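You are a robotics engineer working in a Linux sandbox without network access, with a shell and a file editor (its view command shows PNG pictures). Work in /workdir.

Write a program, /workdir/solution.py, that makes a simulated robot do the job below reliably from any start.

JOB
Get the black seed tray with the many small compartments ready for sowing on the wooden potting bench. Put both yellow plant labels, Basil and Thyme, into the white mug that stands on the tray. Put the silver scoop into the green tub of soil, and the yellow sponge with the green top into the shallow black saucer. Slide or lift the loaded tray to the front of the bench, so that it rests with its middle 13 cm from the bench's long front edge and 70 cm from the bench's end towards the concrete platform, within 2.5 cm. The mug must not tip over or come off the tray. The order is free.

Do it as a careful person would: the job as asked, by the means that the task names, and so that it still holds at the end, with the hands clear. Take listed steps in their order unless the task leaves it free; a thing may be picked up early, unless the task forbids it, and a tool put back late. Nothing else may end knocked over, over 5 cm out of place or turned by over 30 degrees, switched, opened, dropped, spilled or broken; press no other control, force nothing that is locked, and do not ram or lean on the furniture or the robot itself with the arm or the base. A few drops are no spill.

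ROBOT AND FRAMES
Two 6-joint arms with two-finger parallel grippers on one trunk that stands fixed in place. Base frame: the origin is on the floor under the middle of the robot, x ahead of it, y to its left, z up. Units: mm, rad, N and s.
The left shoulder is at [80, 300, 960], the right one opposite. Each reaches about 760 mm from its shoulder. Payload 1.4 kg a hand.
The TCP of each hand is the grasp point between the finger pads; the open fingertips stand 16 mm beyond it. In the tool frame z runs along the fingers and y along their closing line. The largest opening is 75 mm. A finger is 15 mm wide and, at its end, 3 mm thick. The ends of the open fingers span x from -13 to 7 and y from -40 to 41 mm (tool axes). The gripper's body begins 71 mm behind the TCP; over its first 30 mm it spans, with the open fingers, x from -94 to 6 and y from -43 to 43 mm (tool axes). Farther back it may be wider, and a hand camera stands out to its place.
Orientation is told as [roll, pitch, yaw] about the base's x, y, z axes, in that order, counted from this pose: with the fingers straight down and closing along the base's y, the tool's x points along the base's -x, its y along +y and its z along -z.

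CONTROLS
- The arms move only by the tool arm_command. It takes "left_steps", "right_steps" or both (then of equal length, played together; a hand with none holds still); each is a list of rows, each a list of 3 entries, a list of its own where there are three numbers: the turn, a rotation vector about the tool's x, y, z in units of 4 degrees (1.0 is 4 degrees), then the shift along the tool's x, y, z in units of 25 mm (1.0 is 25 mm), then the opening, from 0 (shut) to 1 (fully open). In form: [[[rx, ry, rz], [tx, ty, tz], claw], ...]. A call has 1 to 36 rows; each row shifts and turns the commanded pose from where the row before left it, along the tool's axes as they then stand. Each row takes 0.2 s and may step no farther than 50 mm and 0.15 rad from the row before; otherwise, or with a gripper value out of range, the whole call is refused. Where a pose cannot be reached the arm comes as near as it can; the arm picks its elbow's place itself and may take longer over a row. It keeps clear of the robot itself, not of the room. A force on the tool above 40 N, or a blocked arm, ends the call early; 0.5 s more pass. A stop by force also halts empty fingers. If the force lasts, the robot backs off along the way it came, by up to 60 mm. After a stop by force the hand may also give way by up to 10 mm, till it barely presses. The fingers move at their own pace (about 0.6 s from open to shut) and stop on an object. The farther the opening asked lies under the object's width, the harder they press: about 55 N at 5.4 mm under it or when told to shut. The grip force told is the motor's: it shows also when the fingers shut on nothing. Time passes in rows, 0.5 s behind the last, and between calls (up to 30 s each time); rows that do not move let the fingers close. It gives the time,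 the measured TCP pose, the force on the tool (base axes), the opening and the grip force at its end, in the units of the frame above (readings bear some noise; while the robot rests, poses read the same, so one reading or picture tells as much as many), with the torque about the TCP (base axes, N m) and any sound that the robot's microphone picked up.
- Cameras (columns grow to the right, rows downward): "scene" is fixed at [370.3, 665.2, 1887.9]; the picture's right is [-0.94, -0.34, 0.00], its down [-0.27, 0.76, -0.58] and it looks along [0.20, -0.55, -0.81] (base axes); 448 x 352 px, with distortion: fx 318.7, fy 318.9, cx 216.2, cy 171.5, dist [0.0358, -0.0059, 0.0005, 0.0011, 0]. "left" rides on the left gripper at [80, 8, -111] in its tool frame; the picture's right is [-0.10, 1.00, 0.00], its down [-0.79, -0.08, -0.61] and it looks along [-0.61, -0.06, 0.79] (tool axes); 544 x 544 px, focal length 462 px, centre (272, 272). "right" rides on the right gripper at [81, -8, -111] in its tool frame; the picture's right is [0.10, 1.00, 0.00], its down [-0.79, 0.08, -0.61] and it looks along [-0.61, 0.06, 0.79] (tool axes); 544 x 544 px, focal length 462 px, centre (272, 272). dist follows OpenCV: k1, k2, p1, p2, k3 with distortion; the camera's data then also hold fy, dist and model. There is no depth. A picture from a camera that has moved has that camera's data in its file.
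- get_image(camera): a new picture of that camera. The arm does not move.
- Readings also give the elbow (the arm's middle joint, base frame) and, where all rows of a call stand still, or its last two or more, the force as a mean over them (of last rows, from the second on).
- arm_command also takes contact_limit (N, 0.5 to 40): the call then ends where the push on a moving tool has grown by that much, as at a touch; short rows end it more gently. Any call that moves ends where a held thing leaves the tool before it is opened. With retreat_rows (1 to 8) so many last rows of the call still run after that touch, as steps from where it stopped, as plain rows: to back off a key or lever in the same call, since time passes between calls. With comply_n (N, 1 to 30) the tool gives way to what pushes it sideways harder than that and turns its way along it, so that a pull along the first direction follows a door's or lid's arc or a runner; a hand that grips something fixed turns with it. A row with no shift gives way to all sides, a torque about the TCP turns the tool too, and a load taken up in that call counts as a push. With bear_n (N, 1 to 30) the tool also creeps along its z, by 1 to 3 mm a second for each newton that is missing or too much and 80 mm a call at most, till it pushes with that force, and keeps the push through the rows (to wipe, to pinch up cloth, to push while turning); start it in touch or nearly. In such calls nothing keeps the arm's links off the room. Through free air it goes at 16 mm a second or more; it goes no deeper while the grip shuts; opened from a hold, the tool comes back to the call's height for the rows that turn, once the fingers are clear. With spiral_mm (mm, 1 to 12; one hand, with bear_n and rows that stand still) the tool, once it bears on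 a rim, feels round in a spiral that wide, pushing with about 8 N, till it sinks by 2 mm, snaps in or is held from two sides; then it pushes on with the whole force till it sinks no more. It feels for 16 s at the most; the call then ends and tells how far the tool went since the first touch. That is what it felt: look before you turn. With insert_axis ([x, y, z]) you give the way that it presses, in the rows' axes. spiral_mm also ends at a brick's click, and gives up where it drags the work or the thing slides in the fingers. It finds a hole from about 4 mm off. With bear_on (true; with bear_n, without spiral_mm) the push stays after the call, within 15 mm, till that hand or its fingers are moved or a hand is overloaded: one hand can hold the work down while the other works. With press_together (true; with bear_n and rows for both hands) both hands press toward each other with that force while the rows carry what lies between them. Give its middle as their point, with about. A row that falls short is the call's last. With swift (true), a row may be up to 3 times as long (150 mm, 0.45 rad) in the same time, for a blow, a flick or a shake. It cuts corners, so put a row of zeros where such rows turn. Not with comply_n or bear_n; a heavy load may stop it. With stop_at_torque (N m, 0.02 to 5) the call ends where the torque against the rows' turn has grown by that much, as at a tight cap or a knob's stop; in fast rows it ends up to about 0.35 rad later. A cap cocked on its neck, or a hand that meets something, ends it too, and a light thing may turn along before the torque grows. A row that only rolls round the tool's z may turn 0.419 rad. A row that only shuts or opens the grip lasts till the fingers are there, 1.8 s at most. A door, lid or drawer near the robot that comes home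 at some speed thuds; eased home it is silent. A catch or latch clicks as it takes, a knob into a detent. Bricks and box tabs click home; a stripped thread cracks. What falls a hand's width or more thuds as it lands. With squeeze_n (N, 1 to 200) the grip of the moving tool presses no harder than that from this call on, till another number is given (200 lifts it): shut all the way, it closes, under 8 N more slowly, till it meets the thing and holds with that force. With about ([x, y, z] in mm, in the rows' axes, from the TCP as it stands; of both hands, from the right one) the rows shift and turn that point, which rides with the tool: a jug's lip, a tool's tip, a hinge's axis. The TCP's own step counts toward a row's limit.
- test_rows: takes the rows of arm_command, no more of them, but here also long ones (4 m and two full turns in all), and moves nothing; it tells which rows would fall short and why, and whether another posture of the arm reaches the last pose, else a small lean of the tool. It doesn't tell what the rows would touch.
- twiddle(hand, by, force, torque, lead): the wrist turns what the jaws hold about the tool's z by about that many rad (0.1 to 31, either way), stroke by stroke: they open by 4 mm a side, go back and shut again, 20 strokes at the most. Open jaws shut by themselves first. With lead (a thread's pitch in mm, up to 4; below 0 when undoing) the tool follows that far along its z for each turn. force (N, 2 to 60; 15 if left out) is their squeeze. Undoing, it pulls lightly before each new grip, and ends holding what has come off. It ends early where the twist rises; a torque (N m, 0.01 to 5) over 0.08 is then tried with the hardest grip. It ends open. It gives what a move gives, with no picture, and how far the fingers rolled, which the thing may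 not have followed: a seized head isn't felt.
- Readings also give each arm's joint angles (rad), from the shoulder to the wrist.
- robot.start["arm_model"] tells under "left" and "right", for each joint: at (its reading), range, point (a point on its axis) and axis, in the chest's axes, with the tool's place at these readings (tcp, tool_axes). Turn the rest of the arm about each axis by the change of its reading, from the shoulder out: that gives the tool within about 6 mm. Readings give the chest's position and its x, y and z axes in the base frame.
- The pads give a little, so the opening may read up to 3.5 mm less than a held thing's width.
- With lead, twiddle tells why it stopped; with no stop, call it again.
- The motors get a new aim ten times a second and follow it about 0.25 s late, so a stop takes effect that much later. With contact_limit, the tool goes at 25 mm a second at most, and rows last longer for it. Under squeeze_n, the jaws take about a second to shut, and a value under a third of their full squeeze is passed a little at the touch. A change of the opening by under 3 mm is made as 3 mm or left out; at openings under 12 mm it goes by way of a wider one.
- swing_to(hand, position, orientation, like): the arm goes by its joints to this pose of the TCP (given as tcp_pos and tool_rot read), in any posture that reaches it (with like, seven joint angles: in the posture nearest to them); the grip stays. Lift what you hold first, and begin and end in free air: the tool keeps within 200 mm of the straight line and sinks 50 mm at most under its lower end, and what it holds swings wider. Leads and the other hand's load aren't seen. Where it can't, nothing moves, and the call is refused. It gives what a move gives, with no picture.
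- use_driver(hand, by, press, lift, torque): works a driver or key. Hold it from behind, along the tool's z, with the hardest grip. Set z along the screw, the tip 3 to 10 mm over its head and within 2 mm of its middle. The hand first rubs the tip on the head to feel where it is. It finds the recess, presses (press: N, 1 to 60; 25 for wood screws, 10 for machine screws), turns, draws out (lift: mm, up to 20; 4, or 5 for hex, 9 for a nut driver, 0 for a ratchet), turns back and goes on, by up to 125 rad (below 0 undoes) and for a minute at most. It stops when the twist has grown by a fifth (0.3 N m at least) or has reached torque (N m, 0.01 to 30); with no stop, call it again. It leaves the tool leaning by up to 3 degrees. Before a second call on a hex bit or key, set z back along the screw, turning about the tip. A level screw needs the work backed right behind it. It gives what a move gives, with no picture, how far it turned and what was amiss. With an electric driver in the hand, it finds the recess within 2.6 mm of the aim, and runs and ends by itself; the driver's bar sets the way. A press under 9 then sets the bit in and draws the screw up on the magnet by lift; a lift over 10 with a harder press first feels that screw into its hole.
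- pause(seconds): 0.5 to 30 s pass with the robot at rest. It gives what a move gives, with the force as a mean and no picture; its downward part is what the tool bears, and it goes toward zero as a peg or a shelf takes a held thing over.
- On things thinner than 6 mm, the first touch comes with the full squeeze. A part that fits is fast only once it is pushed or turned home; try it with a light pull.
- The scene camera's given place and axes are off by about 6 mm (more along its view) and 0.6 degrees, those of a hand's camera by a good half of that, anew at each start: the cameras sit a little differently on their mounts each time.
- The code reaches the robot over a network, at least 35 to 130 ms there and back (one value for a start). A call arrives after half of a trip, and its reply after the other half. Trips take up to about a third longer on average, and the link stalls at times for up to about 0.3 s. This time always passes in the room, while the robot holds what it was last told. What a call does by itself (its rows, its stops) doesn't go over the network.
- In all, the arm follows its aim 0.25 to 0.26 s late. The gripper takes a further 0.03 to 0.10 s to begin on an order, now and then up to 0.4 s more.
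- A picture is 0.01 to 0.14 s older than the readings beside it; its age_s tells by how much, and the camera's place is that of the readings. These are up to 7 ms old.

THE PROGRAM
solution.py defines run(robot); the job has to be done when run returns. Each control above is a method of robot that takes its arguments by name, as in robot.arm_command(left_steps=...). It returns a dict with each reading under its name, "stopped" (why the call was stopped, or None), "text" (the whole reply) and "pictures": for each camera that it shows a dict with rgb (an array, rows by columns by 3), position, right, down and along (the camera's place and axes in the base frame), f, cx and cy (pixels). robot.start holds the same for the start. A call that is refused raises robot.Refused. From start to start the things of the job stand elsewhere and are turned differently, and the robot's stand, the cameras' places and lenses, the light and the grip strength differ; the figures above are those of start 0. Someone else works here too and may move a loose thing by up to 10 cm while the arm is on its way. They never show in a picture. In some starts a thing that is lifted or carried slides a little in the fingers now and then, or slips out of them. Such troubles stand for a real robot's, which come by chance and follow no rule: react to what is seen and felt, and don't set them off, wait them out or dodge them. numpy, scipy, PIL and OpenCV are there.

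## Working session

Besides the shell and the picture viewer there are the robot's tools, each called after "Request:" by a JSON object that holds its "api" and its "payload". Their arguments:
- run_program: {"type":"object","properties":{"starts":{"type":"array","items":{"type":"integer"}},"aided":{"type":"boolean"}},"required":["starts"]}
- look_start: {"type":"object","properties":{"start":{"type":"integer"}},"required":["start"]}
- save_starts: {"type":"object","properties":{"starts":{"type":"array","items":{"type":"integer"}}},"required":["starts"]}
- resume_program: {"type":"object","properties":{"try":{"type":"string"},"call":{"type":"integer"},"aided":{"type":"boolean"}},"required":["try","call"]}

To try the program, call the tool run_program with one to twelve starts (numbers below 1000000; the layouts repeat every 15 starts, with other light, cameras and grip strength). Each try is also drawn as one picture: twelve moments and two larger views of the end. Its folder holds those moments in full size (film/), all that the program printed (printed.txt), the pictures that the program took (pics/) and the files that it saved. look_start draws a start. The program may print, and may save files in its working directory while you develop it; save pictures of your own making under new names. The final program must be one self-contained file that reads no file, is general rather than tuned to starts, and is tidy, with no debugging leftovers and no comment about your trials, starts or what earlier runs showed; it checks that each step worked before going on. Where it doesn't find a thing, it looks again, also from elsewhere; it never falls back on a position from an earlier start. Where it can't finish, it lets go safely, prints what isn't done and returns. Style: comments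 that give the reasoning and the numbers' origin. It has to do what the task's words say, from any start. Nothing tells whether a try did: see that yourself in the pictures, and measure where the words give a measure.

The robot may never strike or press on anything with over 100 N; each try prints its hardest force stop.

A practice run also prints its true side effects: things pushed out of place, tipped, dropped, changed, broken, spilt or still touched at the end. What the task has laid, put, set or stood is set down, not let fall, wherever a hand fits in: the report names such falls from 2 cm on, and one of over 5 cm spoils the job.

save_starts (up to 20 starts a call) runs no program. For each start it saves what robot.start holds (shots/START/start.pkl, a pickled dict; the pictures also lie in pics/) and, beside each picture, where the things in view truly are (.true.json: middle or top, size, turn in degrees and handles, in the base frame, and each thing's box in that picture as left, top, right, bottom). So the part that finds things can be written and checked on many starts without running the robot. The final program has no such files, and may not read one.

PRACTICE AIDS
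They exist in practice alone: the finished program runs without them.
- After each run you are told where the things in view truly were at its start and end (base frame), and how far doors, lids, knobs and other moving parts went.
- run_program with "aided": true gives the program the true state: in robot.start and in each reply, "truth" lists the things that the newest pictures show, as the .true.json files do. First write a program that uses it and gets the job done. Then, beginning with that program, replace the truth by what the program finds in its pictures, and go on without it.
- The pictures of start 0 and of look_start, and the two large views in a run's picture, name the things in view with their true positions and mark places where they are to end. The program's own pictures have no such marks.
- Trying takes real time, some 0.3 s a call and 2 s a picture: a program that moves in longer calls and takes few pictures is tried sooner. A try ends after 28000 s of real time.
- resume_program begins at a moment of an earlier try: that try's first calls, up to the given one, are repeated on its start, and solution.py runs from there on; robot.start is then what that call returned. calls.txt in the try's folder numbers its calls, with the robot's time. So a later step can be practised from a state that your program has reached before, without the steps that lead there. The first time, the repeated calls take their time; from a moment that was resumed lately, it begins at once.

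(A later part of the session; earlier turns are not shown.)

```bash
cd /workdir; sed -n 1420,1897p solution.py
```

```text
    def go(self, hand, pose, near=None, step=32):
        """Travels clear of everything; near is a vessel that is given only the room it really takes."""
        other = self.other(hand)
        obstacles = self.obstacles(near) + ([self.brim(near)] if near else [])
        hand.travel(pose, obstacles + [Arm(other, other.pose())], step)

    def park(self, hand):
        if distance(hand.pose(), own_pose(hand, PARKED))[0] > 20:
            self.go(hand, own_pose(hand, PARKED))

    def rise(self, hand):
        """Straight up, out of whatever the hand is in and above the tub's rim."""
        pose, balls, obstacles = hand.pose(), hand.balls(), self.obstacles()
        for lift in range(0, 160, 10):
            raised = shifted(pose, lift * UP)
            if room(raised, balls, []) > 95 and room(raised, balls, obstacles) > 10:
                break
        if lift:
            hand.move(shifted(pose, lift * UP), step=12)

    def let_go(self, hand):
        """Opens no wider than there is room for, and draws the fingers out along themselves."""
        opening, hand.held = hand.held.opening, None
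        hand.grip(opening)
        hand.advance(shifted(backed_off(hand.pose(), 50), 25 * UP), step=10)
        hand.grip(75, rest=2)

    def clear(self, hand):
        """Puts back what a hand still holds, and parks it."""
        if hand.held and hand.still_holds():
            self.rise(hand)
            self.go(hand, backed_off(hand.taken_at, HOVER), step=22)
            hand.settle(shifted(hand.taken_at, 15 * UP))
            hand.advance(shifted(hand.taken_at, -5 * UP), step=4)
            self.let_go(hand)
        elif hand.claw == 0:             # it may be shut on the tray
            hand.grip(hand.opening + 20)
        self.rise(hand)
        self.park(hand)
        if hand.astray():
            hand.aim = hand.reading()
            self.park(hand)
        if hand.claw < 1:
            hand.grip(75)

    def clear_hands(self):
        """The higher hand goes first; if it is boxed in, it goes again after the other."""
        first, second = sorted(self.hands, key=lambda hand: -hand.pose()[0][2])
        with contextlib.suppress(Failed):
            self.clear(first)
        self.clear(second)
        self.clear(first)

    # ------------------------------------------------------------ looking

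    def survey_bench(self):
        """Finds everything afresh, and gives the pictures."""
        survey, shift = Survey(), next(self.shifts)
        self.things, self.under, self.corner = {}, [], None
        for hand in self.hands:
            hand.survey, hand.bias = survey, np.zeros(3)
        for hand in self.hands:
            for place in SWEEP:
                hand.travel(own_pose(hand, place, shift), [])
                hand.look()
            hand.travel(own_pose(hand, PARKED), [])
            survey.calibrate_mount(hand.side)
        survey.anchor()
        views = list(survey.views)
        corner, sharpness = find_corner(views)
        if sharpness < 0.015:            # a true edge gives twice that or more
            raise Failed("the bench's corner was not found")
        self.corner, survey.front = corner, corner[0] + 25
        self.locate_all(views)
        return views

    def locate_all(self, views):
        """Searches the bench's front, as far as the hands reach. What is in a vessel is left out."""
        centre, half = Thing(self.corner).to_world([190, -620, 0]), (185, 580)
        for kind in (Tray, Mug, Tub, Saucer, Brush):
            self.locate(kind, views, centre, half)
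        # In the black saucer the sponge stands out less than a heap of labels does on the wood.
        placed_already = self.shows_in(Saucer, Sponge, views)
        if not (placed_already and self.locate(Sponge, views, self.things[Saucer].xy, 60)):
            self.locate(Sponge, views, centre, half)
        if not self.shows_in(Tub, Scoop, views):
            self.locate(Scoop, views, centre, half)
        if Mug in self.things:
            self.in_mug = max(self.in_mug, 1) if self.shows_in(Mug, Label, views) else 0
        self.locate(Label, views, centre, half)

    def shows_in(self, vessel, kind, views):
        """What has never been picked up cannot be in a vessel, whatever glints there."""
        return (kind in self.picked and vessel in self.things
                and filled(self.things[vessel], kind, views) > vessel.some)

    def need(self, *kinds):
        for kind in kinds:
            if kind not in self.things:
                raise Failed(f"the {kind.name} was not found")

    def locate(self, kind, views, centre, half):
        """Finds a thing afresh, or forgets it; tells which."""
        self.things.pop(kind, None)
        taken = [self.things[other] for other in (Tray, Tub) if other in self.things and kind is not Mug]
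        if kind is not Label:
            thing, quality = find(kind, views, centre, half, taken)
            if quality > kind.enough:
                self.things[kind] = thing
                self.first_place.setdefault(kind, thing.xy)
            return kind in self.things
        self.under = []
        views = without(views, [self.things[other] for other in (Sponge, Tray, Tub) if other in self.things]
                        + [thing for thing in self.obstacles() if isinstance(thing, FullMug)])
        for count in range(max(1, 2 - self.in_mug), 0, -1):
            labels, quality = find_labels(views, centre, half, taken, count)
            if quality > Label.enough:
                some = best_views(views, labels[0], 3)
                if count == 2 and edge_shown(*labels, some) < edge_shown(*labels[::-1], some):
                    labels.reverse()
                self.things[Label], *self.under = labels
                self.in_mug = min(self.in_mug, 2 - count)
                return True
        return False

    def viewpoint(self, hand, point, arms, turned=None):
        """A pose, clear of the other arm, whose camera has a point in the free part of its picture,
        from near and steep above, and with the hand spun about as asked."""
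        sight = MOUNT_AXES[hand.side] @ [0, -0.29, 0.957]            # the ray to row 130
        azimuth, options = bearing(point - SWIVEL[hand.side]), []
        for yaw, tilt, spin, away in itertools.product(range(-60, 61, 20), range(0, 85, 7),
                                                       range(-100, 101, 25), (380, 450, 520)):
            R = attitude(azimuth + yaw, tilt, spin)
            p = point - R @ (away * sight + MOUNT_PLACE[hand.side])
            cost = np.degrees(np.arccos(-(R @ sight)[2])) + away / 10
            if p[0] > 280:               # clear of the trunk
                options.append((cost + (0 if turned is None else 0.15 * abs(spin - turned)), (p, R)))
        balls, obstacles = hand.balls(), self.obstacles()
        return cheapest(options, hand.strain, lambda pose: tight(room(pose, balls, obstacles), 30, 31),
                        lambda pose: tight(min(Arm(hand, pose).gap(arm) for arm in arms), 40, 80))[1]

    def watch(self, vessel, hand, *poses):
        """Posts the other hand's camera over a vessel, clear of a hand that will take these poses.
        The flat saucer shows to the hand that fills it."""
        eye = self.other(hand)
        if vessel is Saucer:
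            return self.park(eye)
        arms = [Arm(hand, pose) for pose in (hand.pose(), *poses)]
        post = self.viewpoint(eye, self.things[vessel].to_world([0, 0, vessel.hollow[3]]), arms)
        if post is None:
            raise Failed(f"the {vessel.name} cannot be watched")
        self.go(eye, post)

    def look(self, hand):
        other, hidden = self.other(hand), np.zeros((0, 4))
        if hand.held:
            hidden = placed(hand.held.load(), hand.pose())
        return hand.look(np.vstack([hidden, Arm(other, other.pose()).balls]))

    def search(self, hand, kind):
        """Looks for a thing from three sides, round its last place; it may have been moved by 100 mm."""
        old, other, views = self.things[kind], self.other(hand), []
        for shift, turned in (((-50, 0, 0), 0), ((20, 60, 0), -100), ((20, -60, 0), 100)):
            pose = self.viewpoint(hand, at(old.xy, old.z) + shift, [Arm(other, other.pose())], turned)
            if pose is not None:
                self.go(hand, pose)
                views.append(self.look(hand))
        for each in (Tray, Mug) if kind in (Tray, Mug) else (kind,):
            if not self.locate(each, views, self.things.get(each, old).xy, 140):
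                raise Failed(f"the {each.name} is not where it was")

    def seen_again(self, hand, kind, within):
        """A thing as a new picture shows it, if that is within so many mm of where it was."""
        old, view = self.things[kind], self.look(hand)
        if kind is Scoop:
            view.hide(placed(Handle.blade, old.frame()))
            return old if agreement([Handle(old.pose)], [view]) > Handle.still else None
        before = [old] + (self.under if kind is Label else [])
        after = fit(before, [view], 2.0)[0]
        quality, shift = agreement(after, [view]), np.linalg.norm(after[0].xy - old.xy)
        if quality > kind.still and shift < within:
            return after[0]
        # Where only a short piece of its outline shows, the fit may wander without gaining anything.
        if shift < 3 * within and agreement(before, [view]) > max(kind.still, 0.85 * quality):
            return old
        return None

    # ------------------------------------------------------------ taking and putting

    def taking(self, hand, grip, thing):
        """The surcharge on a grip for the reach and the room that it needs. A hand that has
        settled is within 2 mm of its pose."""
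        pose, kind = grip.tool(thing.frame()), grip.kind
        if (cost := hand.strain(pose, backed_off(pose, HOVER))) < np.inf:
            cost += tight(room(pose, hand_balls(grip.opening), self.obstacles(kind), bench=False), 2, 12)
            cost += tight(room(pose, BODY, self.obstacles(kind) + [thing]), 4, 12)
        return cost

    def placing(self, hand, grip, vessel, frames):
        """The cost of the best of the given places in a vessel, and the tool's poses in and above it."""
        balls, load = hand_balls(grip.opening), grip.load()
        obstacles = self.obstacles(grip.kind, type(vessel)) + [vessel]
        top = self.brim(type(vessel)).z + vessel.hollow[3] + 20

        def poses(frame):
            inside = grip.tool(frame)
            lowest = (inside[0][2] + load[:, :3] @ inside[1][2] - load[:, 3]).min()
            return inside, shifted(inside, (top - lowest) * UP)

        return cheapest([(cost, poses(frame)) for cost, frame in frames], lambda way: hand.strain(*way),
                        lambda way: tight(room(way[0], balls, obstacles), 2, 8),
                        lambda way: tight(room(shifted(way[0], 10 * UP), load, obstacles), 2, 8))

    def take(self, plan):
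        """Shuts a hand on a thing; plan() gives the hand and the grip for where it now lies.
        The hand looks twice: as it hovers, to correct its aim, and before it shuts."""
        sure = False     # once a search finds it unmoved, that counts for more than a close look
        for _ in range(4):
            hand, grip = plan()
            kind = grip.kind
            self.go(hand, backed_off(grip.tool(self.things[kind].frame()), HOVER))
            seen = self.seen_again(hand, kind, 12)
            thing = self.things[kind] = seen or self.things[kind]
            if seen or sure:
                pose = grip.tool(thing.frame())
                over = shifted(pose, kind.clear * UP)
                hand.grip(grip.opening, rest=1)
                hand.move(over)
                hand.settle(over)
                hand.advance(shifted(pose, -kind.press * UP), step=4)
                if kind.press:
                    hand.level()
                else:
                    hand.settle(pose, 3.0, 2)
                if sure or self.seen_again(hand, kind, 8):
                    hand.grip(0, rest=8, squeeze_n=kind.squeeze)
                    if abs(hand.opening - grip.width) < kind.give:
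                        return hand, grip
                    hand.grip(grip.opening)
                hand.move(over, step=6)
                hand.move(backed_off(pose, HOVER))
            hand.grip(75, rest=2)
            self.park(self.other(hand))
            self.search(hand, kind)
            sure = np.linalg.norm(self.things[kind].xy - thing.xy) < 6
        raise Failed(f"the {kind.name} could not be gripped")

    def drag(self, kind, grip_cost):
        """Draws a flat thing that no grip can take to a better place, under the shut fingertips."""
        thing, obstacles, balls = self.things[kind], self.obstacles(kind), hand_balls(0)
        hand = self.left if thing.xy[1] > 0 else self.right
        labels = [self.things[Label], *self.under] if kind is not Label and Label in self.things else []

        def needs(*poses):
            if (cost := hand.strain(*poses)) < np.inf:
                cost += tight(min(room(pose, balls, obstacles, bench=False) for pose in poses), 2, 10)
            return cost

        starts = []              # poses that press on the thing
        for top, yaw, tilt in itertools.product(kind.tops, range(-80, 81, 20), range(kind.drag_tilt, 9, -5)):
            touch = thing.to_world(top)
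            R = attitude(bearing(touch - SWIVEL[hand.side]) + yaw, tilt)
            start = touch - R @ [6, 0, 15.5], R
            cost = abs(yaw) / 4 + tilt / 5 + np.linalg.norm(np.subtract(top, kind.tops[0])) / 4
            starts.append((cost + needs(start, backed_off(start, HOVER)), start))
        starts = sorted(starts, key=lambda option: option[0])[:25]

        def press(way):          # the best of them that can go the whole way
            return cheapest(starts, lambda start: needs(*straight(start, shifted(start, way), 25)))

        def free(way):           # the thing must pass the others, and stay on the bench
            now = room(thing.frame(), kind.balls, obstacles + labels, bench=False)
            frames = straight(thing.frame(), shifted(thing.frame(), way), 15)
            depth = (placed(kind.balls, frames[-1])[:, :3] - at(self.corner, 0)) @ heading(self.corner[2])
            gap = min(room(frame, kind.balls, obstacles + labels, bench=False) for frame in frames)
            return tight(depth.min(), 15, 35) + tight(gap, min(now - 1, 5), 6)

        ways = [(length / 6, length * heading(yaw)) for length in kind.drags for yaw in range(0, 360, 20)]
        way = cheapest(ways, free, lambda way: press(way)[0],
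                       lambda way: grip_cost(kind(thing.pose + way)))[1]
        if way is None:
            raise Failed(f"the {kind.name} is out of reach")
        start = press(way)[1]
        self.park(self.other(hand))
        self.go(hand, backed_off(start, HOVER))
        if self.seen_again(hand, kind, 8):
            hand.grip(0, squeeze_n=10)
            hand.move(shifted(start, 12 * UP))
            hand.settle(shifted(start, 12 * UP))
            hand.advance(shifted(start, -10 * UP), step=4)       # the soft arm makes some 5 N of that
            hand.advance(shifted(hand.pose(), way), step=6)
            hand.move(shifted(start, way + 40 * UP), step=8)
            hand.grip(75)
            self.things[kind] = kind(thing.pose + way)
        self.search(hand, kind)

    def check_hold(self, hand, by_sight=True):
        """Makes sure that the hand still holds its thing, and sees whether that has slid."""
        grip = hand.held
        if not hand.still_holds():
            raise Failed(f"the {grip.kind.name} slipped out")
        if by_sight and grip.kind is not Scoop:      # its blade fills the picture and has no outline there
            view = hand.look()
            hand.held = fit_held(grip, view, hand.survey.tool_of(view))

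    def put(self, kind, vessel, grips, places):
        """Takes a thing with the hand that suits, and lets it go in a vessel.
        grips(thing, side) and places(grip, side) give the ways to do each."""
        self.need(kind, vessel)
        known = {}

        def placing(hand, grip):
            key = hand.side, grip.pose[0].tobytes(), grip.pose[1].tobytes()
            if key not in known:
                known[key] = self.placing(hand, grip, self.things[vessel], places(grip, hand.side))
            return known[key]

        def best_grip(thing):
            options = [(cost, (hand, grip)) for hand in self.hands for cost, grip in grips(thing, hand.side)]
            return cheapest(options, lambda option: self.taking(*option, thing),
                            lambda option: placing(*option)[0])

        def plan():
            for dragged in itertools.count():
                if option := best_grip(self.things[kind])[1]:
                    break
                if dragged == 3 or kind is Scoop:
                    raise Failed(f"no grip takes the {kind.name} into the {vessel.name}")
                self.drag(kind, lambda thing: best_grip(thing)[0])
            hand, pose = option[0], option[1].tool(self.things[kind].frame())
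            self.watch(vessel, hand, pose, backed_off(pose, HOVER), *placing(*option)[1])
            return option

        def way_in():            # for the thing as it now sits in the fingers, else as it was taken
            if poses := placing(hand, hand.held)[1] or placing(hand, grip)[1]:
                return poses
            raise Failed(f"the {vessel.name} is out of reach")

        def carry():
            self.go(hand, way_in()[1], vessel, step=22)
            self.check_hold(hand)

        hand, grip = self.take(plan)
        eye = hand if vessel is Saucer else self.other(hand)
        hand.held, hand.taken_at = grip, grip.tool(self.things.pop(kind).frame())
        self.picked.add(kind)
        hand.move(shifted(hand.taken_at, 45 * UP), step=6)
        self.check_hold(hand)
        carry()
        if not self.seen_again(eye, vessel, 10):
            self.search(self.other(hand), vessel)
            known.clear()
            self.watch(vessel, hand, *way_in())
            carry()
        inside, above = way_in()
        self.in_mug += kind is Label     # even if it slips now, unless a survey finds it elsewhere
        hand.settle(above)
        hand.advance(shifted(inside, 15 * UP), step=8)
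        hand.settle(shifted(inside, 15 * UP))
        hand.advance(shifted(inside, -kind.seat * UP), step=4)
        self.check_hold(hand, by_sight=False)
        self.let_go(hand)
        shown = self.shows_in(vessel, kind, [self.look(eye)])
        if not shown:
            raise Failed(f"the {kind.name} does not show in the {vessel.name}")

    # ------------------------------------------------------------ the steps

    def put_sponge(self):
        """A saucer that someone has pushed under the brush's handle is first drawn back."""
        def crowding(saucer):    # the sponge reaches 54 mm from its middle
            gaps = [thing.outside(saucer.frame()[0], flat=True) for thing in self.obstacles(Saucer, Sponge)]
            return 3 * max(0, 56 - min(gaps))

        def misplaced(saucer):   # the job allows 50 mm, and a drag falls some 8 mm short
            return 3 * max(0, np.linalg.norm(saucer.xy - self.first_place[Saucer]) - 35)

        self.need(Saucer)
        if crowding(self.things[Saucer]):
            self.drag(Saucer, lambda saucer: crowding(saucer) + misplaced(saucer))
        self.put(Sponge, Saucer, lambda *_: sponge_grips(),
                 lambda grip, side: sponge_places(grip, self.things[Saucer], side))

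    def put_labels(self):
        while self.in_mug < 2:
            self.put(Label, Mug, lambda label, side: label_grips(label, self.under, side),
                     lambda grip, side: label_places(grip, self.things[Mug], side, self.in_mug))
            if self.under:
                self.things[Label] = self.under.pop()

    def put_scoop(self):
        self.put(Scoop, Tub, lambda *_: scoop_grips(), lambda *_: scoop_places(self.things[Tub]))

    def tray_way(self):
        return at(Thing(self.corner).to_world(TRAY_GOAL)[:2] - self.things[Tray].xy, 0)

    def plan_slide(self):
        tray, way = self.things[Tray], self.tray_way()

        def arriving(option):
            hand, grip = option
            end = shifted(grip.tool(tray.frame()), way)
            return (hand.strain(end, backed_off(end, HOVER))
                    + tight(room(end, hand_balls(grip.opening), self.obstacles(Tray, Mug)), 5, 15))

        options = [(cost, (hand, grip)) for cost, grip in tray_grips(tray, self.things[Mug], way)
                   for hand in self.hands]
        option = cheapest(options, lambda option: self.taking(*option, tray), arriving)[1]
        if option is None:
            raise Failed("the tray is out of reach")
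        self.park(self.other(option[0]))
        return option

    def slide_tray(self):
        """Slid, the tray stays level under the mug; lifted by one rib, it would tip."""
        self.need(Tray, Mug)
        hand, grip = self.take(self.plan_slide)
        way = self.tray_way()
        end = shifted(grip.tool(self.things[Tray].frame()), way)
        for _ in range(3):               # the tool trails by the tray's friction
            missing = at(end[0] - hand.pose()[0], 0)
            if np.linalg.norm(missing) > 3:
                hand.advance(shifted(hand.pose(), missing), step=7)
        hand.relax()
        for kind in (Tray, Mug):
            self.things[kind] = kind(self.things[kind].pose + way)
        hand.grip(grip.opening)
        hand.move(shifted(end, 25 * UP), step=6)
        hand.move(backed_off(end, HOVER))
        hand.grip(75, rest=2)
        self.search(hand, Tray)
        if not self.tray_in_place():
            raise Failed("the tray did not arrive")

    # ------------------------------------------------------------ checking

    def near(self, a, b, within):
        things = self.things
        return a in things and b in things and np.linalg.norm(things[a].xy - things[b].xy) < within

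    def tray_in_place(self):
        """Half of the 25 mm that the job allows is kept for the errors of the survey."""
        return self.near(Tray, Mug, 120) and np.linalg.norm(self.tray_way()) < 12

    def undone(self, views):
        """The steps that a survey shows still to be done, each with what is amiss.
        A sponge whose middle is within 45 mm of the saucer's has most of itself on the floor of that."""
        checks = [(self.put_sponge, self.near(Sponge, Saucer, 45), "the sponge is not in the saucer"),
                  (self.put_labels, self.in_mug == 2, "the labels are not both known to be in the mug"),
                  (self.put_scoop, self.shows_in(Tub, Scoop, views), "the scoop is not in the tub"),
                  (self.slide_tray, self.tray_in_place(), "the tray with the mug is not in its place")]
        return {step: amiss for step, done, amiss in checks if not done}


def run(robot):
    """Looks the bench over and does what is undone; again after any trouble, and to check the end."""
    job, tries = Job(robot), collections.Counter()
    undone = {None: "the bench could not be looked over"}
    for _ in range(12):
        try:
            job.clear_hands()
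            undone = job.undone(job.survey_bench())
            steps = [step for step in undone if tries[step] < 4]
            if not steps:
                break
            # A step that failed waits for the others, which may clear its way; the tray comes last.
            for step in sorted(steps, key=lambda step: (step == job.slide_tray, tries[step])):
                tries[step] += 1
                step()
                del undone[step]
                job.clear_hands()
        except TROUBLE as reason:
            print(f"Looking again, as {reason}.")
    try:
        job.clear_hands()
    except TROUBLE as reason:
        print(f"The hands are not clear, as {reason}.")
    print(f"Not done: {'; '.join(undone.values())}." if undone else "The job is done.")
```

Request:
{"api": "run_program", "payload": {"starts": [102,103,104,105,106,107], "aided": false}}

```text
start 102: the program ran to its end; ended at 600 s after 279 calls; force stops 0; side effects: none; picture: runs/040_start102/film.png
truly, at the start (base frame, mm): plant label middle [510.0, -170.0, 883.0], turned 0.0 degrees; enamel mug middle [645.0, 35.0, 970.0], turned 0.0 degrees; plant label middle [552.0, -164.0, 881.0], turned 145.0 degrees; soil scoop middle [495.0, 390.0, 901.0], turned 90.0 degrees; green soil tub middle [658.0, 458.0, 926.0], turned 79.0 degrees; sponge middle [676.0, -192.0, 896.0]; black pot saucer middle [630.0, -350.0, 892.0], turned 0.0 degrees; seed tray middle [650.0, 80.0, 905.0], turned 6.0 degrees; potting bench top top [760.0, -130.0, 880.0], turned -90.0 degrees; hand brush middle [540.0, -550.0, 919.0], turned -88.0 degrees; left potting bench drawer middle [680.0, 193.0, 741.0], slid to 0.0 (shut 0.0, open 385.0); right potting bench drawer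 middle [680.0, -452.0, 741.0], slid to -0.0 (shut 0.0, open 385.0)
truly, at the end (base frame, mm): plant label middle [566.0, -122.0, 977.0], turned -82.0 degrees; enamel mug middle [584.0, -123.0, 970.0], turned 3.0 degrees; plant label middle [565.0, -128.0, 979.0], turned -66.0 degrees; soil scoop middle [646.0, 489.0, 952.0], turned 101.0 degrees; green soil tub middle [658.0, 458.0, 926.0], turned 79.0 degrees; sponge middle [629.0, -350.0, 900.0]; black pot saucer middle [630.0, -350.0, 892.0], turned 0.0 degrees; seed tray middle [588.0, -76.0, 905.0], turned 6.0 degrees; potting bench top top [760.0, -130.0, 880.0], turned -90.0 degrees; hand brush middle [540.0, -550.0, 919.0], turned -88.0 degrees
truly, parts that move: left potting bench drawer slides from 0 (shut) to 385 (open) mm: 0 at the start, 0 to 0 on the way, 0 at the end; right potting bench drawer slides from 0 (shut) to 385 (open) mm: -0 at the start, -0 to -0 on the way, -0 at the end; desk fan speed dial turns from 0 (shut) to 120 (open) degrees: 0 at the start, 0 to 0 on the way, 0 at the end; desk fan vanes turns from 0 (shut) to 180 (open) degrees: 0 at the start, 0 to 0 on the way, 0 at the end; small spray bottle trigger turns from 0 (shut) to 20 (open) degrees: -0 at the start, -0 to -0 on the way, -0 at the end
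The job is done.

start 103: the program ran to its end; ended at 560 s after 264 calls; force stops 0; side effects: none; picture: runs/040_start103/film.png
truly, at the start (base frame, mm): plant label middle [510.0, -120.0, 883.0], turned 0.0 degrees; enamel mug middle [576.0, 90.0, 970.0], turned 0.0 degrees; plant label middle [494.0, -144.0, 881.0], turned -110.0 degrees; soil scoop middle [491.0, 409.0, 901.0], turned -88.0 degrees; green soil tub middle [664.0, 456.0, 926.0], turned -75.0 degrees; sponge middle [641.0, -93.0, 896.0]; black pot saucer middle [630.0, -300.0, 892.0], turned 0.0 degrees; seed tray middle [581.0, 135.0, 905.0], turned 6.0 degrees; potting bench top top [760.0, -80.0, 880.0], turned -90.0 degrees; hand brush middle [540.0, -500.0, 919.0], turned -88.0 degrees; left potting bench drawer middle [680.0, 243.0, 741.0], slid to 0.0 (shut 0.0, open 385.0); right potting bench drawer middle [680.0, -402.0, 741.0], slid to -0.0 (shut 0.0, open 385.0)
truly, at the end (base frame, mm): plant label middle [560.0, -67.0, 980.0], turned -78.0 degrees; enamel mug middle [581.0, -71.0, 970.0], turned 1.0 degrees; plant label middle [565.0, -76.0, 976.0], turned -58.0 degrees; soil scoop middle [673.0, 424.0, 952.0], turned -77.0 degrees; green soil tub middle [664.0, 456.0, 926.0], turned -75.0 degrees; sponge middle [635.0, -300.0, 900.0]; black pot saucer middle [630.0, -300.0, 892.0], turned 0.0 degrees; seed tray middle [586.0, -28.0, 905.0], turned 6.0 degrees; potting bench top top [760.0, -80.0, 880.0], turned -90.0 degrees; hand brush middle [540.0, -500.0, 919.0], turned -88.0 degrees
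truly, parts that move: left potting bench drawer slides from 0 (shut) to 385 (open) mm: 0 at the start, 0 to 0 on the way, 0 at the end; right potting bench drawer slides from 0 (shut) to 385 (open) mm: -0 at the start, -0 to -0 on the way, -0 at the end; desk fan speed dial turns from 0 (shut) to 120 (open) degrees: 0 at the start, 0 to 0 on the way, 0 at the end; desk fan vanes turns from 0 (shut) to 180 (open) degrees: 0 at the start, 0 to 0 on the way, 0 at the end; small spray bottle trigger turns from 0 (shut) to 20 (open) degrees: -0 at the start, -0 to -0 on the way, -0 at the end
The job is done.

start 104: the program ran to its end; ended at 517 s after 244 calls; force stops 0; side effects: none; picture: runs/040_start104/film.png
truly, at the start (base frame, mm): plant label middle [510.0, -220.0, 882.0], turned -1.0 degrees; enamel mug middle [582.0, -12.0, 970.0], turned 0.0 degrees; plant label middle [531.0, -256.0, 881.0], turned 151.0 degrees; soil scoop middle [500.0, 339.0, 901.0], turned 89.0 degrees; green soil tub middle [663.0, 351.0, 926.0], turned 167.0 degrees; sponge middle [665.0, -195.0, 896.0]; black pot saucer middle [669.0, -416.0, 892.0], turned 176.0 degrees; seed tray middle [587.0, 33.0, 905.0], turned 6.0 degrees; potting bench top top [760.0, -180.0, 880.0], turned -90.0 degrees; left potting bench drawer middle [680.0, 143.0, 741.0], slid to 0.0 (shut 0.0, open 385.0); right potting bench drawer middle [680.0, -502.0, 741.0], slid to -0.0 (shut 0.0, open 385.0)
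truly, at the end (base frame, mm): plant label middle [561.0, -172.0, 976.0], turned -117.0 degrees; enamel mug middle [579.0, -174.0, 970.0], turned 0.0 degrees; plant label middle [561.0, -181.0, 982.0], turned -66.0 degrees; soil scoop middle [652.0, 382.0, 952.0], turned 101.0 degrees; green soil tub middle [663.0, 351.0, 926.0], turned 167.0 degrees; sponge middle [670.0, -416.0, 900.0]; black pot saucer middle [669.0, -416.0, 892.0], turned 176.0 degrees; seed tray middle [585.0, -129.0, 905.0], turned 6.0 degrees; potting bench top top [760.0, -180.0, 880.0], turned -90.0 degrees; hand brush middle [540.0, -600.0, 919.0], turned -88.0 degrees
truly, parts that move: left potting bench drawer slides from 0 (shut) to 385 (open) mm: 0 at the start, 0 to 0 on the way, 0 at the end; right potting bench drawer slides from 0 (shut) to 385 (open) mm: -0 at the start, -0 to -0 on the way, -0 at the end; small spray bottle trigger turns from 0 (shut) to 20 (open) degrees: -0 at the start, -0 to -0 on the way, -0 at the end; desk fan speed dial turns from 0 (shut) to 120 (open) degrees: 0 at the start, 0 to 0 on the way, 0 at the end; desk fan vanes turns from 0 (shut) to 180 (open) degrees: 0 at the start, 0 to 0 on the way, 0 at the end
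The job is done.

start 105: the program ran to its end; ended at 490 s after 242 calls; force stops 0; side effects: none; picture: runs/040_start105/film.png
truly, at the start (base frame, mm): plant label middle [510.0, -170.0, 883.0], turned 0.0 degrees; enamel mug middle [601.0, 26.0, 970.0], turned 0.0 degrees; plant label middle [495.0, -239.0, 881.0], turned 7.0 degrees; soil scoop middle [495.0, 390.0, 901.0], turned 90.0 degrees; green soil tub middle [683.0, 428.0, 926.0], turned -93.0 degrees; sponge middle [623.0, -177.0, 896.0]; black pot saucer middle [658.0, -400.0, 892.0], turned -89.0 degrees; seed tray middle [606.0, 71.0, 905.0], turned 6.0 degrees; potting bench top top [760.0, -130.0, 880.0], turned -90.0 degrees; hand brush middle [540.0, -550.0, 919.0], turned -88.0 degrees; left potting bench drawer middle [680.0, 193.0, 741.0], slid to 0.0 (shut 0.0, open 385.0); right potting bench drawer middle [680.0, -452.0, 741.0], slid to -0.0 (shut 0.0, open 385.0)
truly, at the end (base frame, mm): plant label middle [565.0, -119.0, 976.0], turned -119.0 degrees; enamel mug middle [582.0, -122.0, 970.0], turned 0.0 degrees; plant label middle [561.0, -126.0, 980.0], turned -95.0 degrees; soil scoop middle [671.0, 460.0, 952.0], turned 101.0 degrees; green soil tub middle [683.0, 428.0, 926.0], turned -93.0 degrees; sponge middle [660.0, -401.0, 900.0]; black pot saucer middle [658.0, -400.0, 892.0], turned -89.0 degrees; seed tray middle [588.0, -76.0, 905.0], turned 6.0 degrees; potting bench top top [760.0, -130.0, 880.0], turned -90.0 degrees; hand brush middle [540.0, -550.0, 919.0], turned -88.0 degrees
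truly, parts that move: left potting bench drawer slides from 0 (shut) to 385 (open) mm: 0 at the start, 0 to 0 on the way, 0 at the end; right potting bench drawer slides from 0 (shut) to 385 (open) mm: -0 at the start, -0 to -0 on the way, -0 at the end; desk fan speed dial turns from 0 (shut) to 120 (open) degrees: 0 at the start, 0 to 0 on the way, 0 at the end; small spray bottle trigger turns from 0 (shut) to 20 (open) degrees: -0 at the start, -0 to -0 on the way, -0 at the end; desk fan vanes turns from 0 (shut) to 180 (open) degrees: 0 at the start, 0 to 0 on the way, 0 at the end
The job is done.

start 106: the program ran to its end; ended at 1002 s after 466 calls; force stops 0; side effects: none; picture: runs/040_start106/film.png
truly, at the start (base frame, mm): plant label middle [560.0, -170.0, 881.0], turned 0.0 degrees; enamel mug middle [627.0, 48.0, 970.0], turned 0.0 degrees; plant label middle [546.0, -234.0, 882.0], turned -19.0 degrees; soil scoop middle [529.0, 387.0, 901.0], turned 89.0 degrees; green soil tub middle [700.0, 410.0, 926.0], turned 0.0 degrees; sponge middle [666.0, -98.0, 896.0]; black pot saucer middle [713.0, -425.0, 892.0], turned -82.0 degrees; seed tray middle [632.0, 93.0, 905.0], turned 6.0 degrees; potting bench top top [810.0, -130.0, 880.0], turned -90.0 degrees; hand brush middle [590.0, -550.0, 919.0], turned -88.0 degrees; left potting bench drawer middle [730.0, 193.0, 741.0], slid to 0.0 (shut 0.0, open 385.0); right potting bench drawer middle [730.0, -452.0, 741.0], slid to -0.0 (shut 0.0, open 385.0)
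truly, at the end (base frame, mm): plant label middle [650.0, -169.0, 933.0], turned -146.0 degrees; enamel mug middle [626.0, -120.0, 970.0], turned 3.0 degrees; plant label middle [608.0, -117.0, 977.0], turned -83.0 degrees; soil scoop middle [683.0, 444.0, 953.0], turned 118.0 degrees; green soil tub middle [700.0, 410.0, 926.0], turned 0.0 degrees; sponge middle [714.0, -424.0, 900.0]; black pot saucer middle [713.0, -425.0, 892.0], turned -82.0 degrees; seed tray middle [629.0, -75.0, 905.0], turned 9.0 degrees; potting bench top top [810.0, -130.0, 880.0], turned -90.0 degrees; hand brush middle [590.0, -550.0, 919.0], turned -88.0 degrees
truly, parts that move: left potting bench drawer slides from 0 (shut) to 385 (open) mm: 0 at the start, 0 to 0 on the way, 0 at the end; right potting bench drawer slides from 0 (shut) to 385 (open) mm: -0 at the start, -0 to -0 on the way, -0 at the end; small spray bottle trigger turns from 0 (shut) to 20 (open) degrees: -0 at the start, -0 to -0 on the way, -0 at the end; desk fan vanes turns from 0 (shut) to 180 (open) degrees: 0 at the start, 0 to 0 on the way, 0 at the end; desk fan speed dial turns from 0 (shut) to 120 (open) degrees: 0 at the start, 0 to 0 on the way, 0 at the end
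Looking again, as the right arm was stopped: stopped in row 27 (right hand): the held thing left the tool; the commanded pose is now the measured one.
Looking again, as the label was not found.
Looking again, as the label was not found.
Looking again, as the label was not found.
Not done: the labels are not both known to be in the mug.

start 107: the program ran to its end; ended at 553 s after 264 calls; force stops 0; side effects: none; picture: runs/040_start107/film.png
truly, at the start (base frame, mm): plant label middle [509.0, -170.0, 883.0], turned -2.0 degrees; enamel mug middle [645.0, 35.0, 970.0], turned 0.0 degrees; plant label middle [520.0, -230.0, 881.0], turned 0.0 degrees; soil scoop middle [487.0, 408.0, 901.0], turned 93.0 degrees; green soil tub middle [680.0, 420.0, 926.0], turned -177.0 degrees; sponge middle [672.0, -164.0, 896.0]; black pot saucer middle [630.0, -350.0, 892.0], turned 0.0 degrees; seed tray middle [650.0, 80.0, 905.0], turned 6.0 degrees; potting bench top top [760.0, -130.0, 880.0], turned -90.0 degrees; hand brush middle [540.0, -550.0, 919.0], turned -88.0 degrees; right potting bench drawer middle [680.0, -452.0, 741.0], slid to -0.0 (shut 0.0, open 385.0); left potting bench drawer middle [680.0, 193.0, 741.0], slid to 0.0 (shut 0.0, open 385.0)
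truly, at the end (base frame, mm): enamel mug middle [584.0, -124.0, 970.0], turned 2.0 degrees; plant label middle [564.0, -124.0, 977.0], turned -100.0 degrees; soil scoop middle [671.0, 450.0, 951.0], turned 102.0 degrees; green soil tub middle [680.0, 420.0, 926.0], turned -177.0 degrees; sponge middle [633.0, -349.0, 900.0]; black pot saucer middle [630.0, -350.0, 892.0], turned 0.0 degrees; seed tray middle [586.0, -76.0, 905.0], turned 9.0 degrees; potting bench top top [760.0, -130.0, 880.0], turned -90.0 degrees; hand brush middle [540.0, -550.0, 919.0], turned -88.0 degrees
truly, parts that move: right potting bench drawer slides from 0 (shut) to 385 (open) mm: -0 at the start, -0 to -0 on the way, -0 at the end; left potting bench drawer slides from 0 (shut) to 385 (open) mm: 0 at the start, 0 to 0 on the way, 0 at the end; desk fan vanes turns from 0 (shut) to 180 (open) degrees: 0 at the start, 0 to 0 on the way, 0 at the end; desk fan speed dial turns from 0 (shut) to 120 (open) degrees: 0 at the start, 0 to 0 on the way, 0 at the end; small spray bottle trigger turns from 0 (shut) to 20 (open) degrees: -0 at the start, -0 to -0 on the way, -0 at the end
The job is done.
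```

View /workdir/runs/040_start106/film.png

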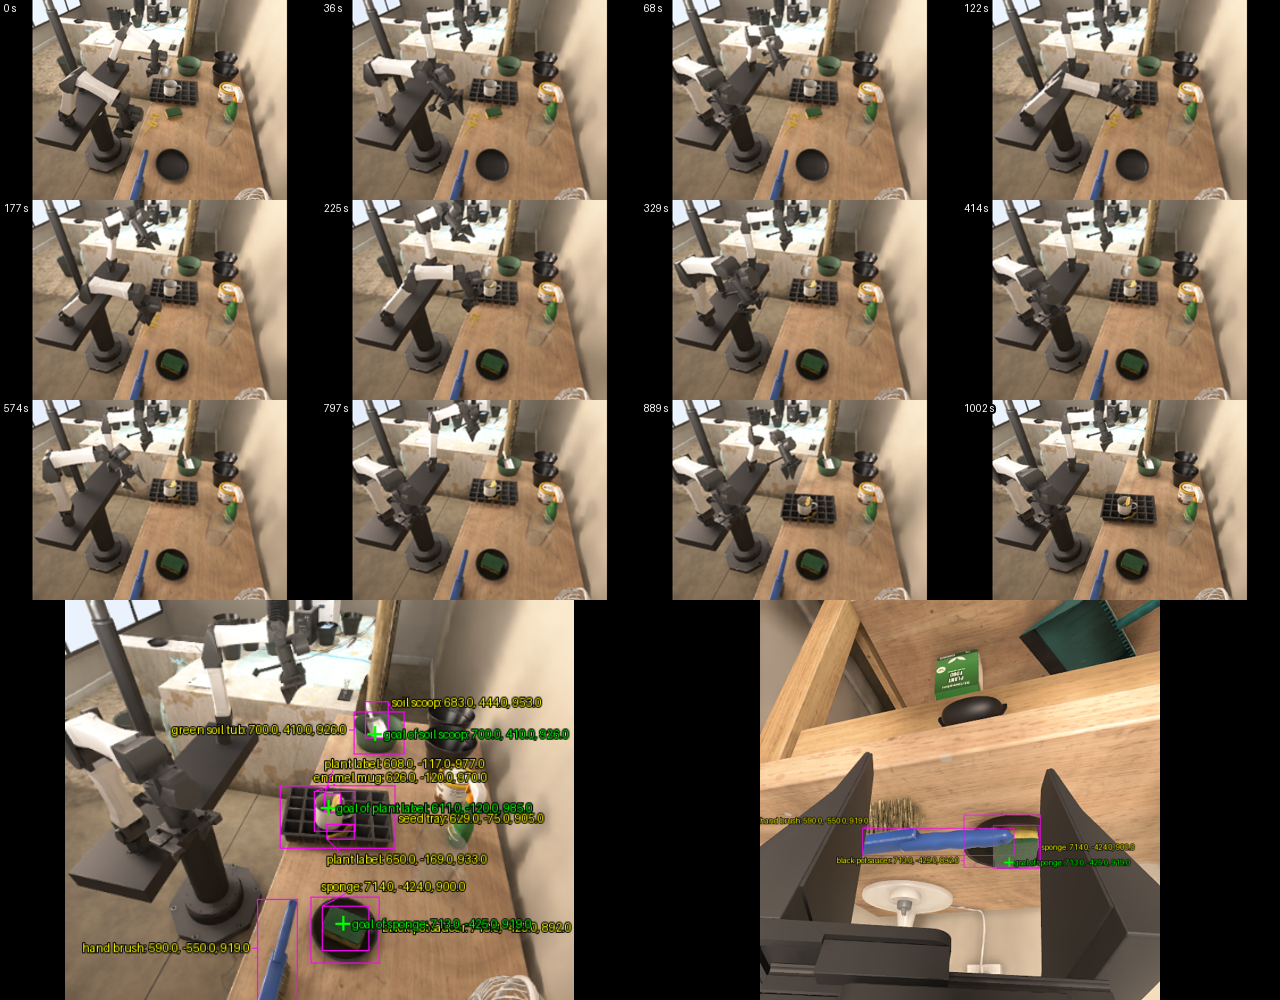

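```bash
cd /workdir/dev; cat mugs.py; echo ------; cat mugs2.py; echo ------; cat t35.py; echo -----; cat t36.py; echo ------; diff src_v7/c_things.py src/c_things.py; diff src_v7/e_find.py src/e_find.py
```

```text
# the last pictures of a run that look down into the mug; arguments: run:x:y ...
from frompics import *
from mont import mont
ims=[];lab=[]
for a in sys.argv[1:]:
    run,x,y=a.split(':'); p=np.array([float(x)-16,float(y),1000]); got=[]
    for n,side,d,reading in list(pics(run))[-30:]:
        v=View(d,side,reading,75.0); u=v.project(p); ray=p-v.c
        if (u>40).all() and (u<504).all() and v.free[int(u[1]),int(u[0])]:
            got.append((ray[2]/np.linalg.norm(ray),n,v,u.astype(int),np.linalg.norm(ray)))
    got=sorted(got,key=lambda g:g[0])[:5]
    for _,n,v,u,dist in got:
        h=int(462*75/dist); im=cv2.copyMakeBorder(v.rgb,h,h,h,h,0)[u[1]:u[1]+2*h,u[0]:u[0]+2*h]; ims.append(im); lab.append(run.split('start')[1]+' '+str(n))
    for _ in range(5-len(got)): ims.append(np.zeros((10,10,3),np.uint8)); lab.append('')
mont(ims,5,'b.png',260,lab)
------
# every picture of a run that looks at the mug at its first place, after the survey; arguments: run x y
from frompics import *
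from mont import mont
run,x,y=sys.argv[1:4]; p=np.array([float(x)-16,float(y),1000]); ims=[];lab=[]
for n,side,d,reading in list(pics(run))[22:-22]:
    v=View(d,side,reading,75.0); u=v.project(p).astype(int); dist=np.linalg.norm(p-v.c)
    if side=='left' and (u>30).all() and (u<514).all() and v.free[int(u[1]),int(u[0])]:
        h=int(462*70/dist); ims.append(cv2.copyMakeBorder(v.rgb,h,h,h,h,0)[u[1]:u[1]+2*h,u[0]:u[0]+2*h]); lab.append(str(n))
mont(ims[:5],5,'b.png',280,lab[:5])
------
from frompics import *
from mont import mont
import time
np.set_printoptions(suppress=True,precision=0,linewidth=200)
def scene(name):
    S,truth=(get2(name),{}) if os.path.exists(f'sw2/{name}.pkl') else get(name)
    c=np.array([620,0,0]); tray=find(Tray,S.views,c,(150,300),[])[0]; mug=find(Mug,S.views,c,(150,300),[])[0]
    return S,truth,tray,mug
if __name__=='__main__':
  ims=[];lab=[]
  for name in sys.argv[1:]:
    S,truth,tray,mug=scene(name)
    print(name,[(x['centre'],x.get('yaw'),x.get('tilt')) for x in truth.get('plant label',[])])
    sol.note=lambda *a:None
    sp,q=find(Sponge,S.views,np.array([640,-250,0]),(150,250),[tray]); views=without(S.views,[sp])
    L,q=find_labels(without(views,[tray,FullMug(mug.pose)]),np.array([620,-100,0]),(185,400),[tray],1)
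    if q>0.75: views=without(views,L)
    sol.note=lambda *a:print('  ',*[round(float(x),2) if isinstance(x,(float,np.floating)) else x for x in a])
    t=time.time(); s,q=find_stray(views,tray,mug); print('  ->',round(q,2),'%.0fs'%(time.time()-t))
    sol.note=lambda *a:None
    if s:
        p=s.frame()[0]
        vs=best_views(S.views,s,5)
        for v in vs:
            u=v.project(p).astype(int); h=int(462*80/np.linalg.norm(p-v.c)); ims.append(cv2.copyMakeBorder(overlay(v,[s]),2*h,2*h,2*h,2*h,0)[max(0,u[1]+h):u[1]+3*h,max(0,u[0]+h):u[0]+3*h]); lab.append(name[9:])
        for _ in range(5-len(vs)): ims.append(np.zeros((10,10,3),np.uint8)); lab.append('')
  mont(ims,5,'b.png',220,lab)
-----
from t35 import *
import t35
for name in sys.argv[1:]:
  try:
    sol.note=lambda *a:None
    S,truth,tray,mug=scene(name)
    sp,q=find(Sponge,S.views,np.array([640,-250,0]),(150,250),[tray]); views=without(S.views,[sp])
    L,q=find_labels(without(views,[tray,FullMug(mug.pose)]),np.array([620,-100,0]),(185,400),[tray],1)
    if q>0.75:
        L2,q2=find_labels(without(views,[tray,FullMug(mug.pose)]),np.array([620,-100,0]),(185,400),[tray],2)
        if q2>0.75 and np.linalg.norm(L2[0].xy-L2[1].xy)>8: print(name,'two flat',flush=True); continue
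        views=without(views,L)
    log=[]; sol.note=lambda *a:log.append((round(float(a[2]),2),round(float(a[6]),2),'in' if a[7] else 'OUT',int(a[3][2])))
    s,q=find_stray(views,tray,mug); print(name,'%.2f'%q,s and (s.frame()[0]-mug.frame()[0]),log,flush=True)
  except Exception as e: print(name,'ERR',repr(e)[:80],flush=True)
------
129a130,136
> class Stray(Label):
>     """A label that has slipped and does not lie flat on the bench: it lies on the tray or across
>     the mug's mouth, or leans in a cell. Part of it may be hidden."""
>     enough, still = 0.6, 0.3
>     clear, press = 25, 0
> 
> 
186a194,199
> 
>     def cell(self, points):
>         """The numbers of the cells that points lie in or over; 0 beside the tray."""
>         local = (points - self.frame()[0]) @ self.axes
>         column, row = np.digitize(local[..., 0], self.ribs_u) % 7, np.digitize(local[..., 1], self.ribs_v) % 5
>         return (column + 7 * row) * (column * row > 0)
33,34c33,35
<     elif kind is Label:              # closed over the lettering
<         image = 2 * cv2.morphologyEx(like("yellow"), cv2.MORPH_CLOSE, disc(2)) - 1
---
>     elif kind in (Label, Stray):     # closed over the lettering; one that leans may be in the shade
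>         yellow = like("yellow") if kind is Label else like("sponge") - like("green")
>         image = 2 * cv2.morphologyEx(yellow, cv2.MORPH_CLOSE, disc(2)) - 1
203a205,268
> 
> 
> def in_sight(points, eye, tray, mug):
>     """Which points the tray and the mug do not hide: up to the top of each, the ray from such a
>     point crosses none of their walls."""
>     def rising(top):
>         share = np.clip((top - points[..., 2:]) / (eye[2] - points[..., 2:]), 0, 1)
>         return np.linspace(points, points + share * (eye - points), 4)
> 
>     cells = tray.cell(rising(mug.z)[::3])
>     within = mug.outside(rising(mug.z + mug.hollow[3]), flat=True) < 0
>     return (cells[0] == cells[1]) & (within == within[0]).all(0)
> 
> 
> def fit_stray(near, views, tray, mug):
>     """The label, at any lean, that best explains the yellow near a point; and the agreement of the
>     poorer of its head and its stem. Random poses are scattered ever more closely round the best."""
>     images, random = [blur(evidence(view, Stray), 1.5) for view in views], np.random.default_rng(0)
>     spots = random.uniform((-60, -40, 1), (60, 40, 1), (700, 3))     # on the label and just round it
>     gap = Stray((0, 0, 0), 0).outside(spots, flat=True)
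>     spots, inner = spots[gap < 4], gap[gap < 4] < 0
> 
>     def sums(places, turns):     # for each pose and spot: the evidence, and how squarely it was seen
>         axes, total = turns.as_matrix(), 0
>         points = places[:, None] + spots @ axes.transpose(0, 2, 1)
>         for view, image in zip(views, images):
>             facing = np.abs(axes[:, :, 2] @ (view.c - near))[:, None] / np.linalg.norm(view.c - near)
>             seen = facing * view.sample(view.free, points) * in_sight(points, view.c, tray, mug)
>             total = total + np.array([seen * view.sample(image, points), seen])
>         return total
> 
>     turns = Rotation.from_quat(random.normal(size=(1500, 4)))
>     places = near - turns.apply(random.choice(spots[inner], len(turns)))
>     for spread in np.geomspace(12, 0.5, 36):
>         found, seen = sums(places, turns)
>         best = np.argsort(found[:, inner].sum(1) - (found + seen)[:, ~inner].sum(1) / 4)[::-1]
>         result = (places[best[0]], turns[best[0]].as_matrix()), found[best[0]], seen[best[0]]
>         best = np.repeat(best[:int(4 + 2 * spread)], 10)
>         scatter = spread * random.normal(size=(len(best), 6)) * (np.arange(len(best)) % 10 / 9)[:, None]
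>         places, turns = places[best] + scatter[:, :3], Rotation.from_rotvec(scatter[:, 3:] / 30) * turns[best]
>     frame, found, seen = result
>     parts = inner & (spots[:, 0] > 17), inner & (spots[:, 0] < 17)
>     return Stray.in_space(frame), min(found[part].sum() / (seen[part].sum() + 3) for part in parts)
> 
> 
> def find_stray(views, tray, mug):
>     """The best match of a label on or by the tray that does not stand in the mug, and its agreement.
>     It is sought where the pictures' yellow meets in space."""
>     grid = Grid(tray.xy, (190, 260), 5.0)
>     images = [blur(evidence(view, Stray), 1.5) for view in views]
>     points = np.array([grid.points(z) for z in BENCH_Z + np.arange(10, 160, 8)])
>     yellow = np.array([blur(overlaid(views, images, level), 1) for level in points])
>     best = None, 0.0
>     for _ in range(3):
>         near = points[np.unravel_index(yellow.argmax(), yellow.shape)]
>         top = yellow.max()
>         yellow[np.linalg.norm(points - near, axis=-1) < 60] = -1
>         label, quality = fit_stray(near, best_views(views, Stray(at(near, 0), near[2]), 9), tray, mug)
>         middle = label.frame()[0]        # of one that stands in the mug, it lies 17 mm or more under the rim
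>         in_mug = mug.outside(middle, flat=True) < 0 and middle[2] < mug.z + mug.hollow[3] - 8
>         note("stray", near, top, middle, label.axes[:, 0] * 100, label.axes[:, 2] * 100, quality, in_mug)
>         if quality > best[1] and not in_mug and tray.outside(middle, flat=True) < 70:
>             best = label, quality
>     return best
```

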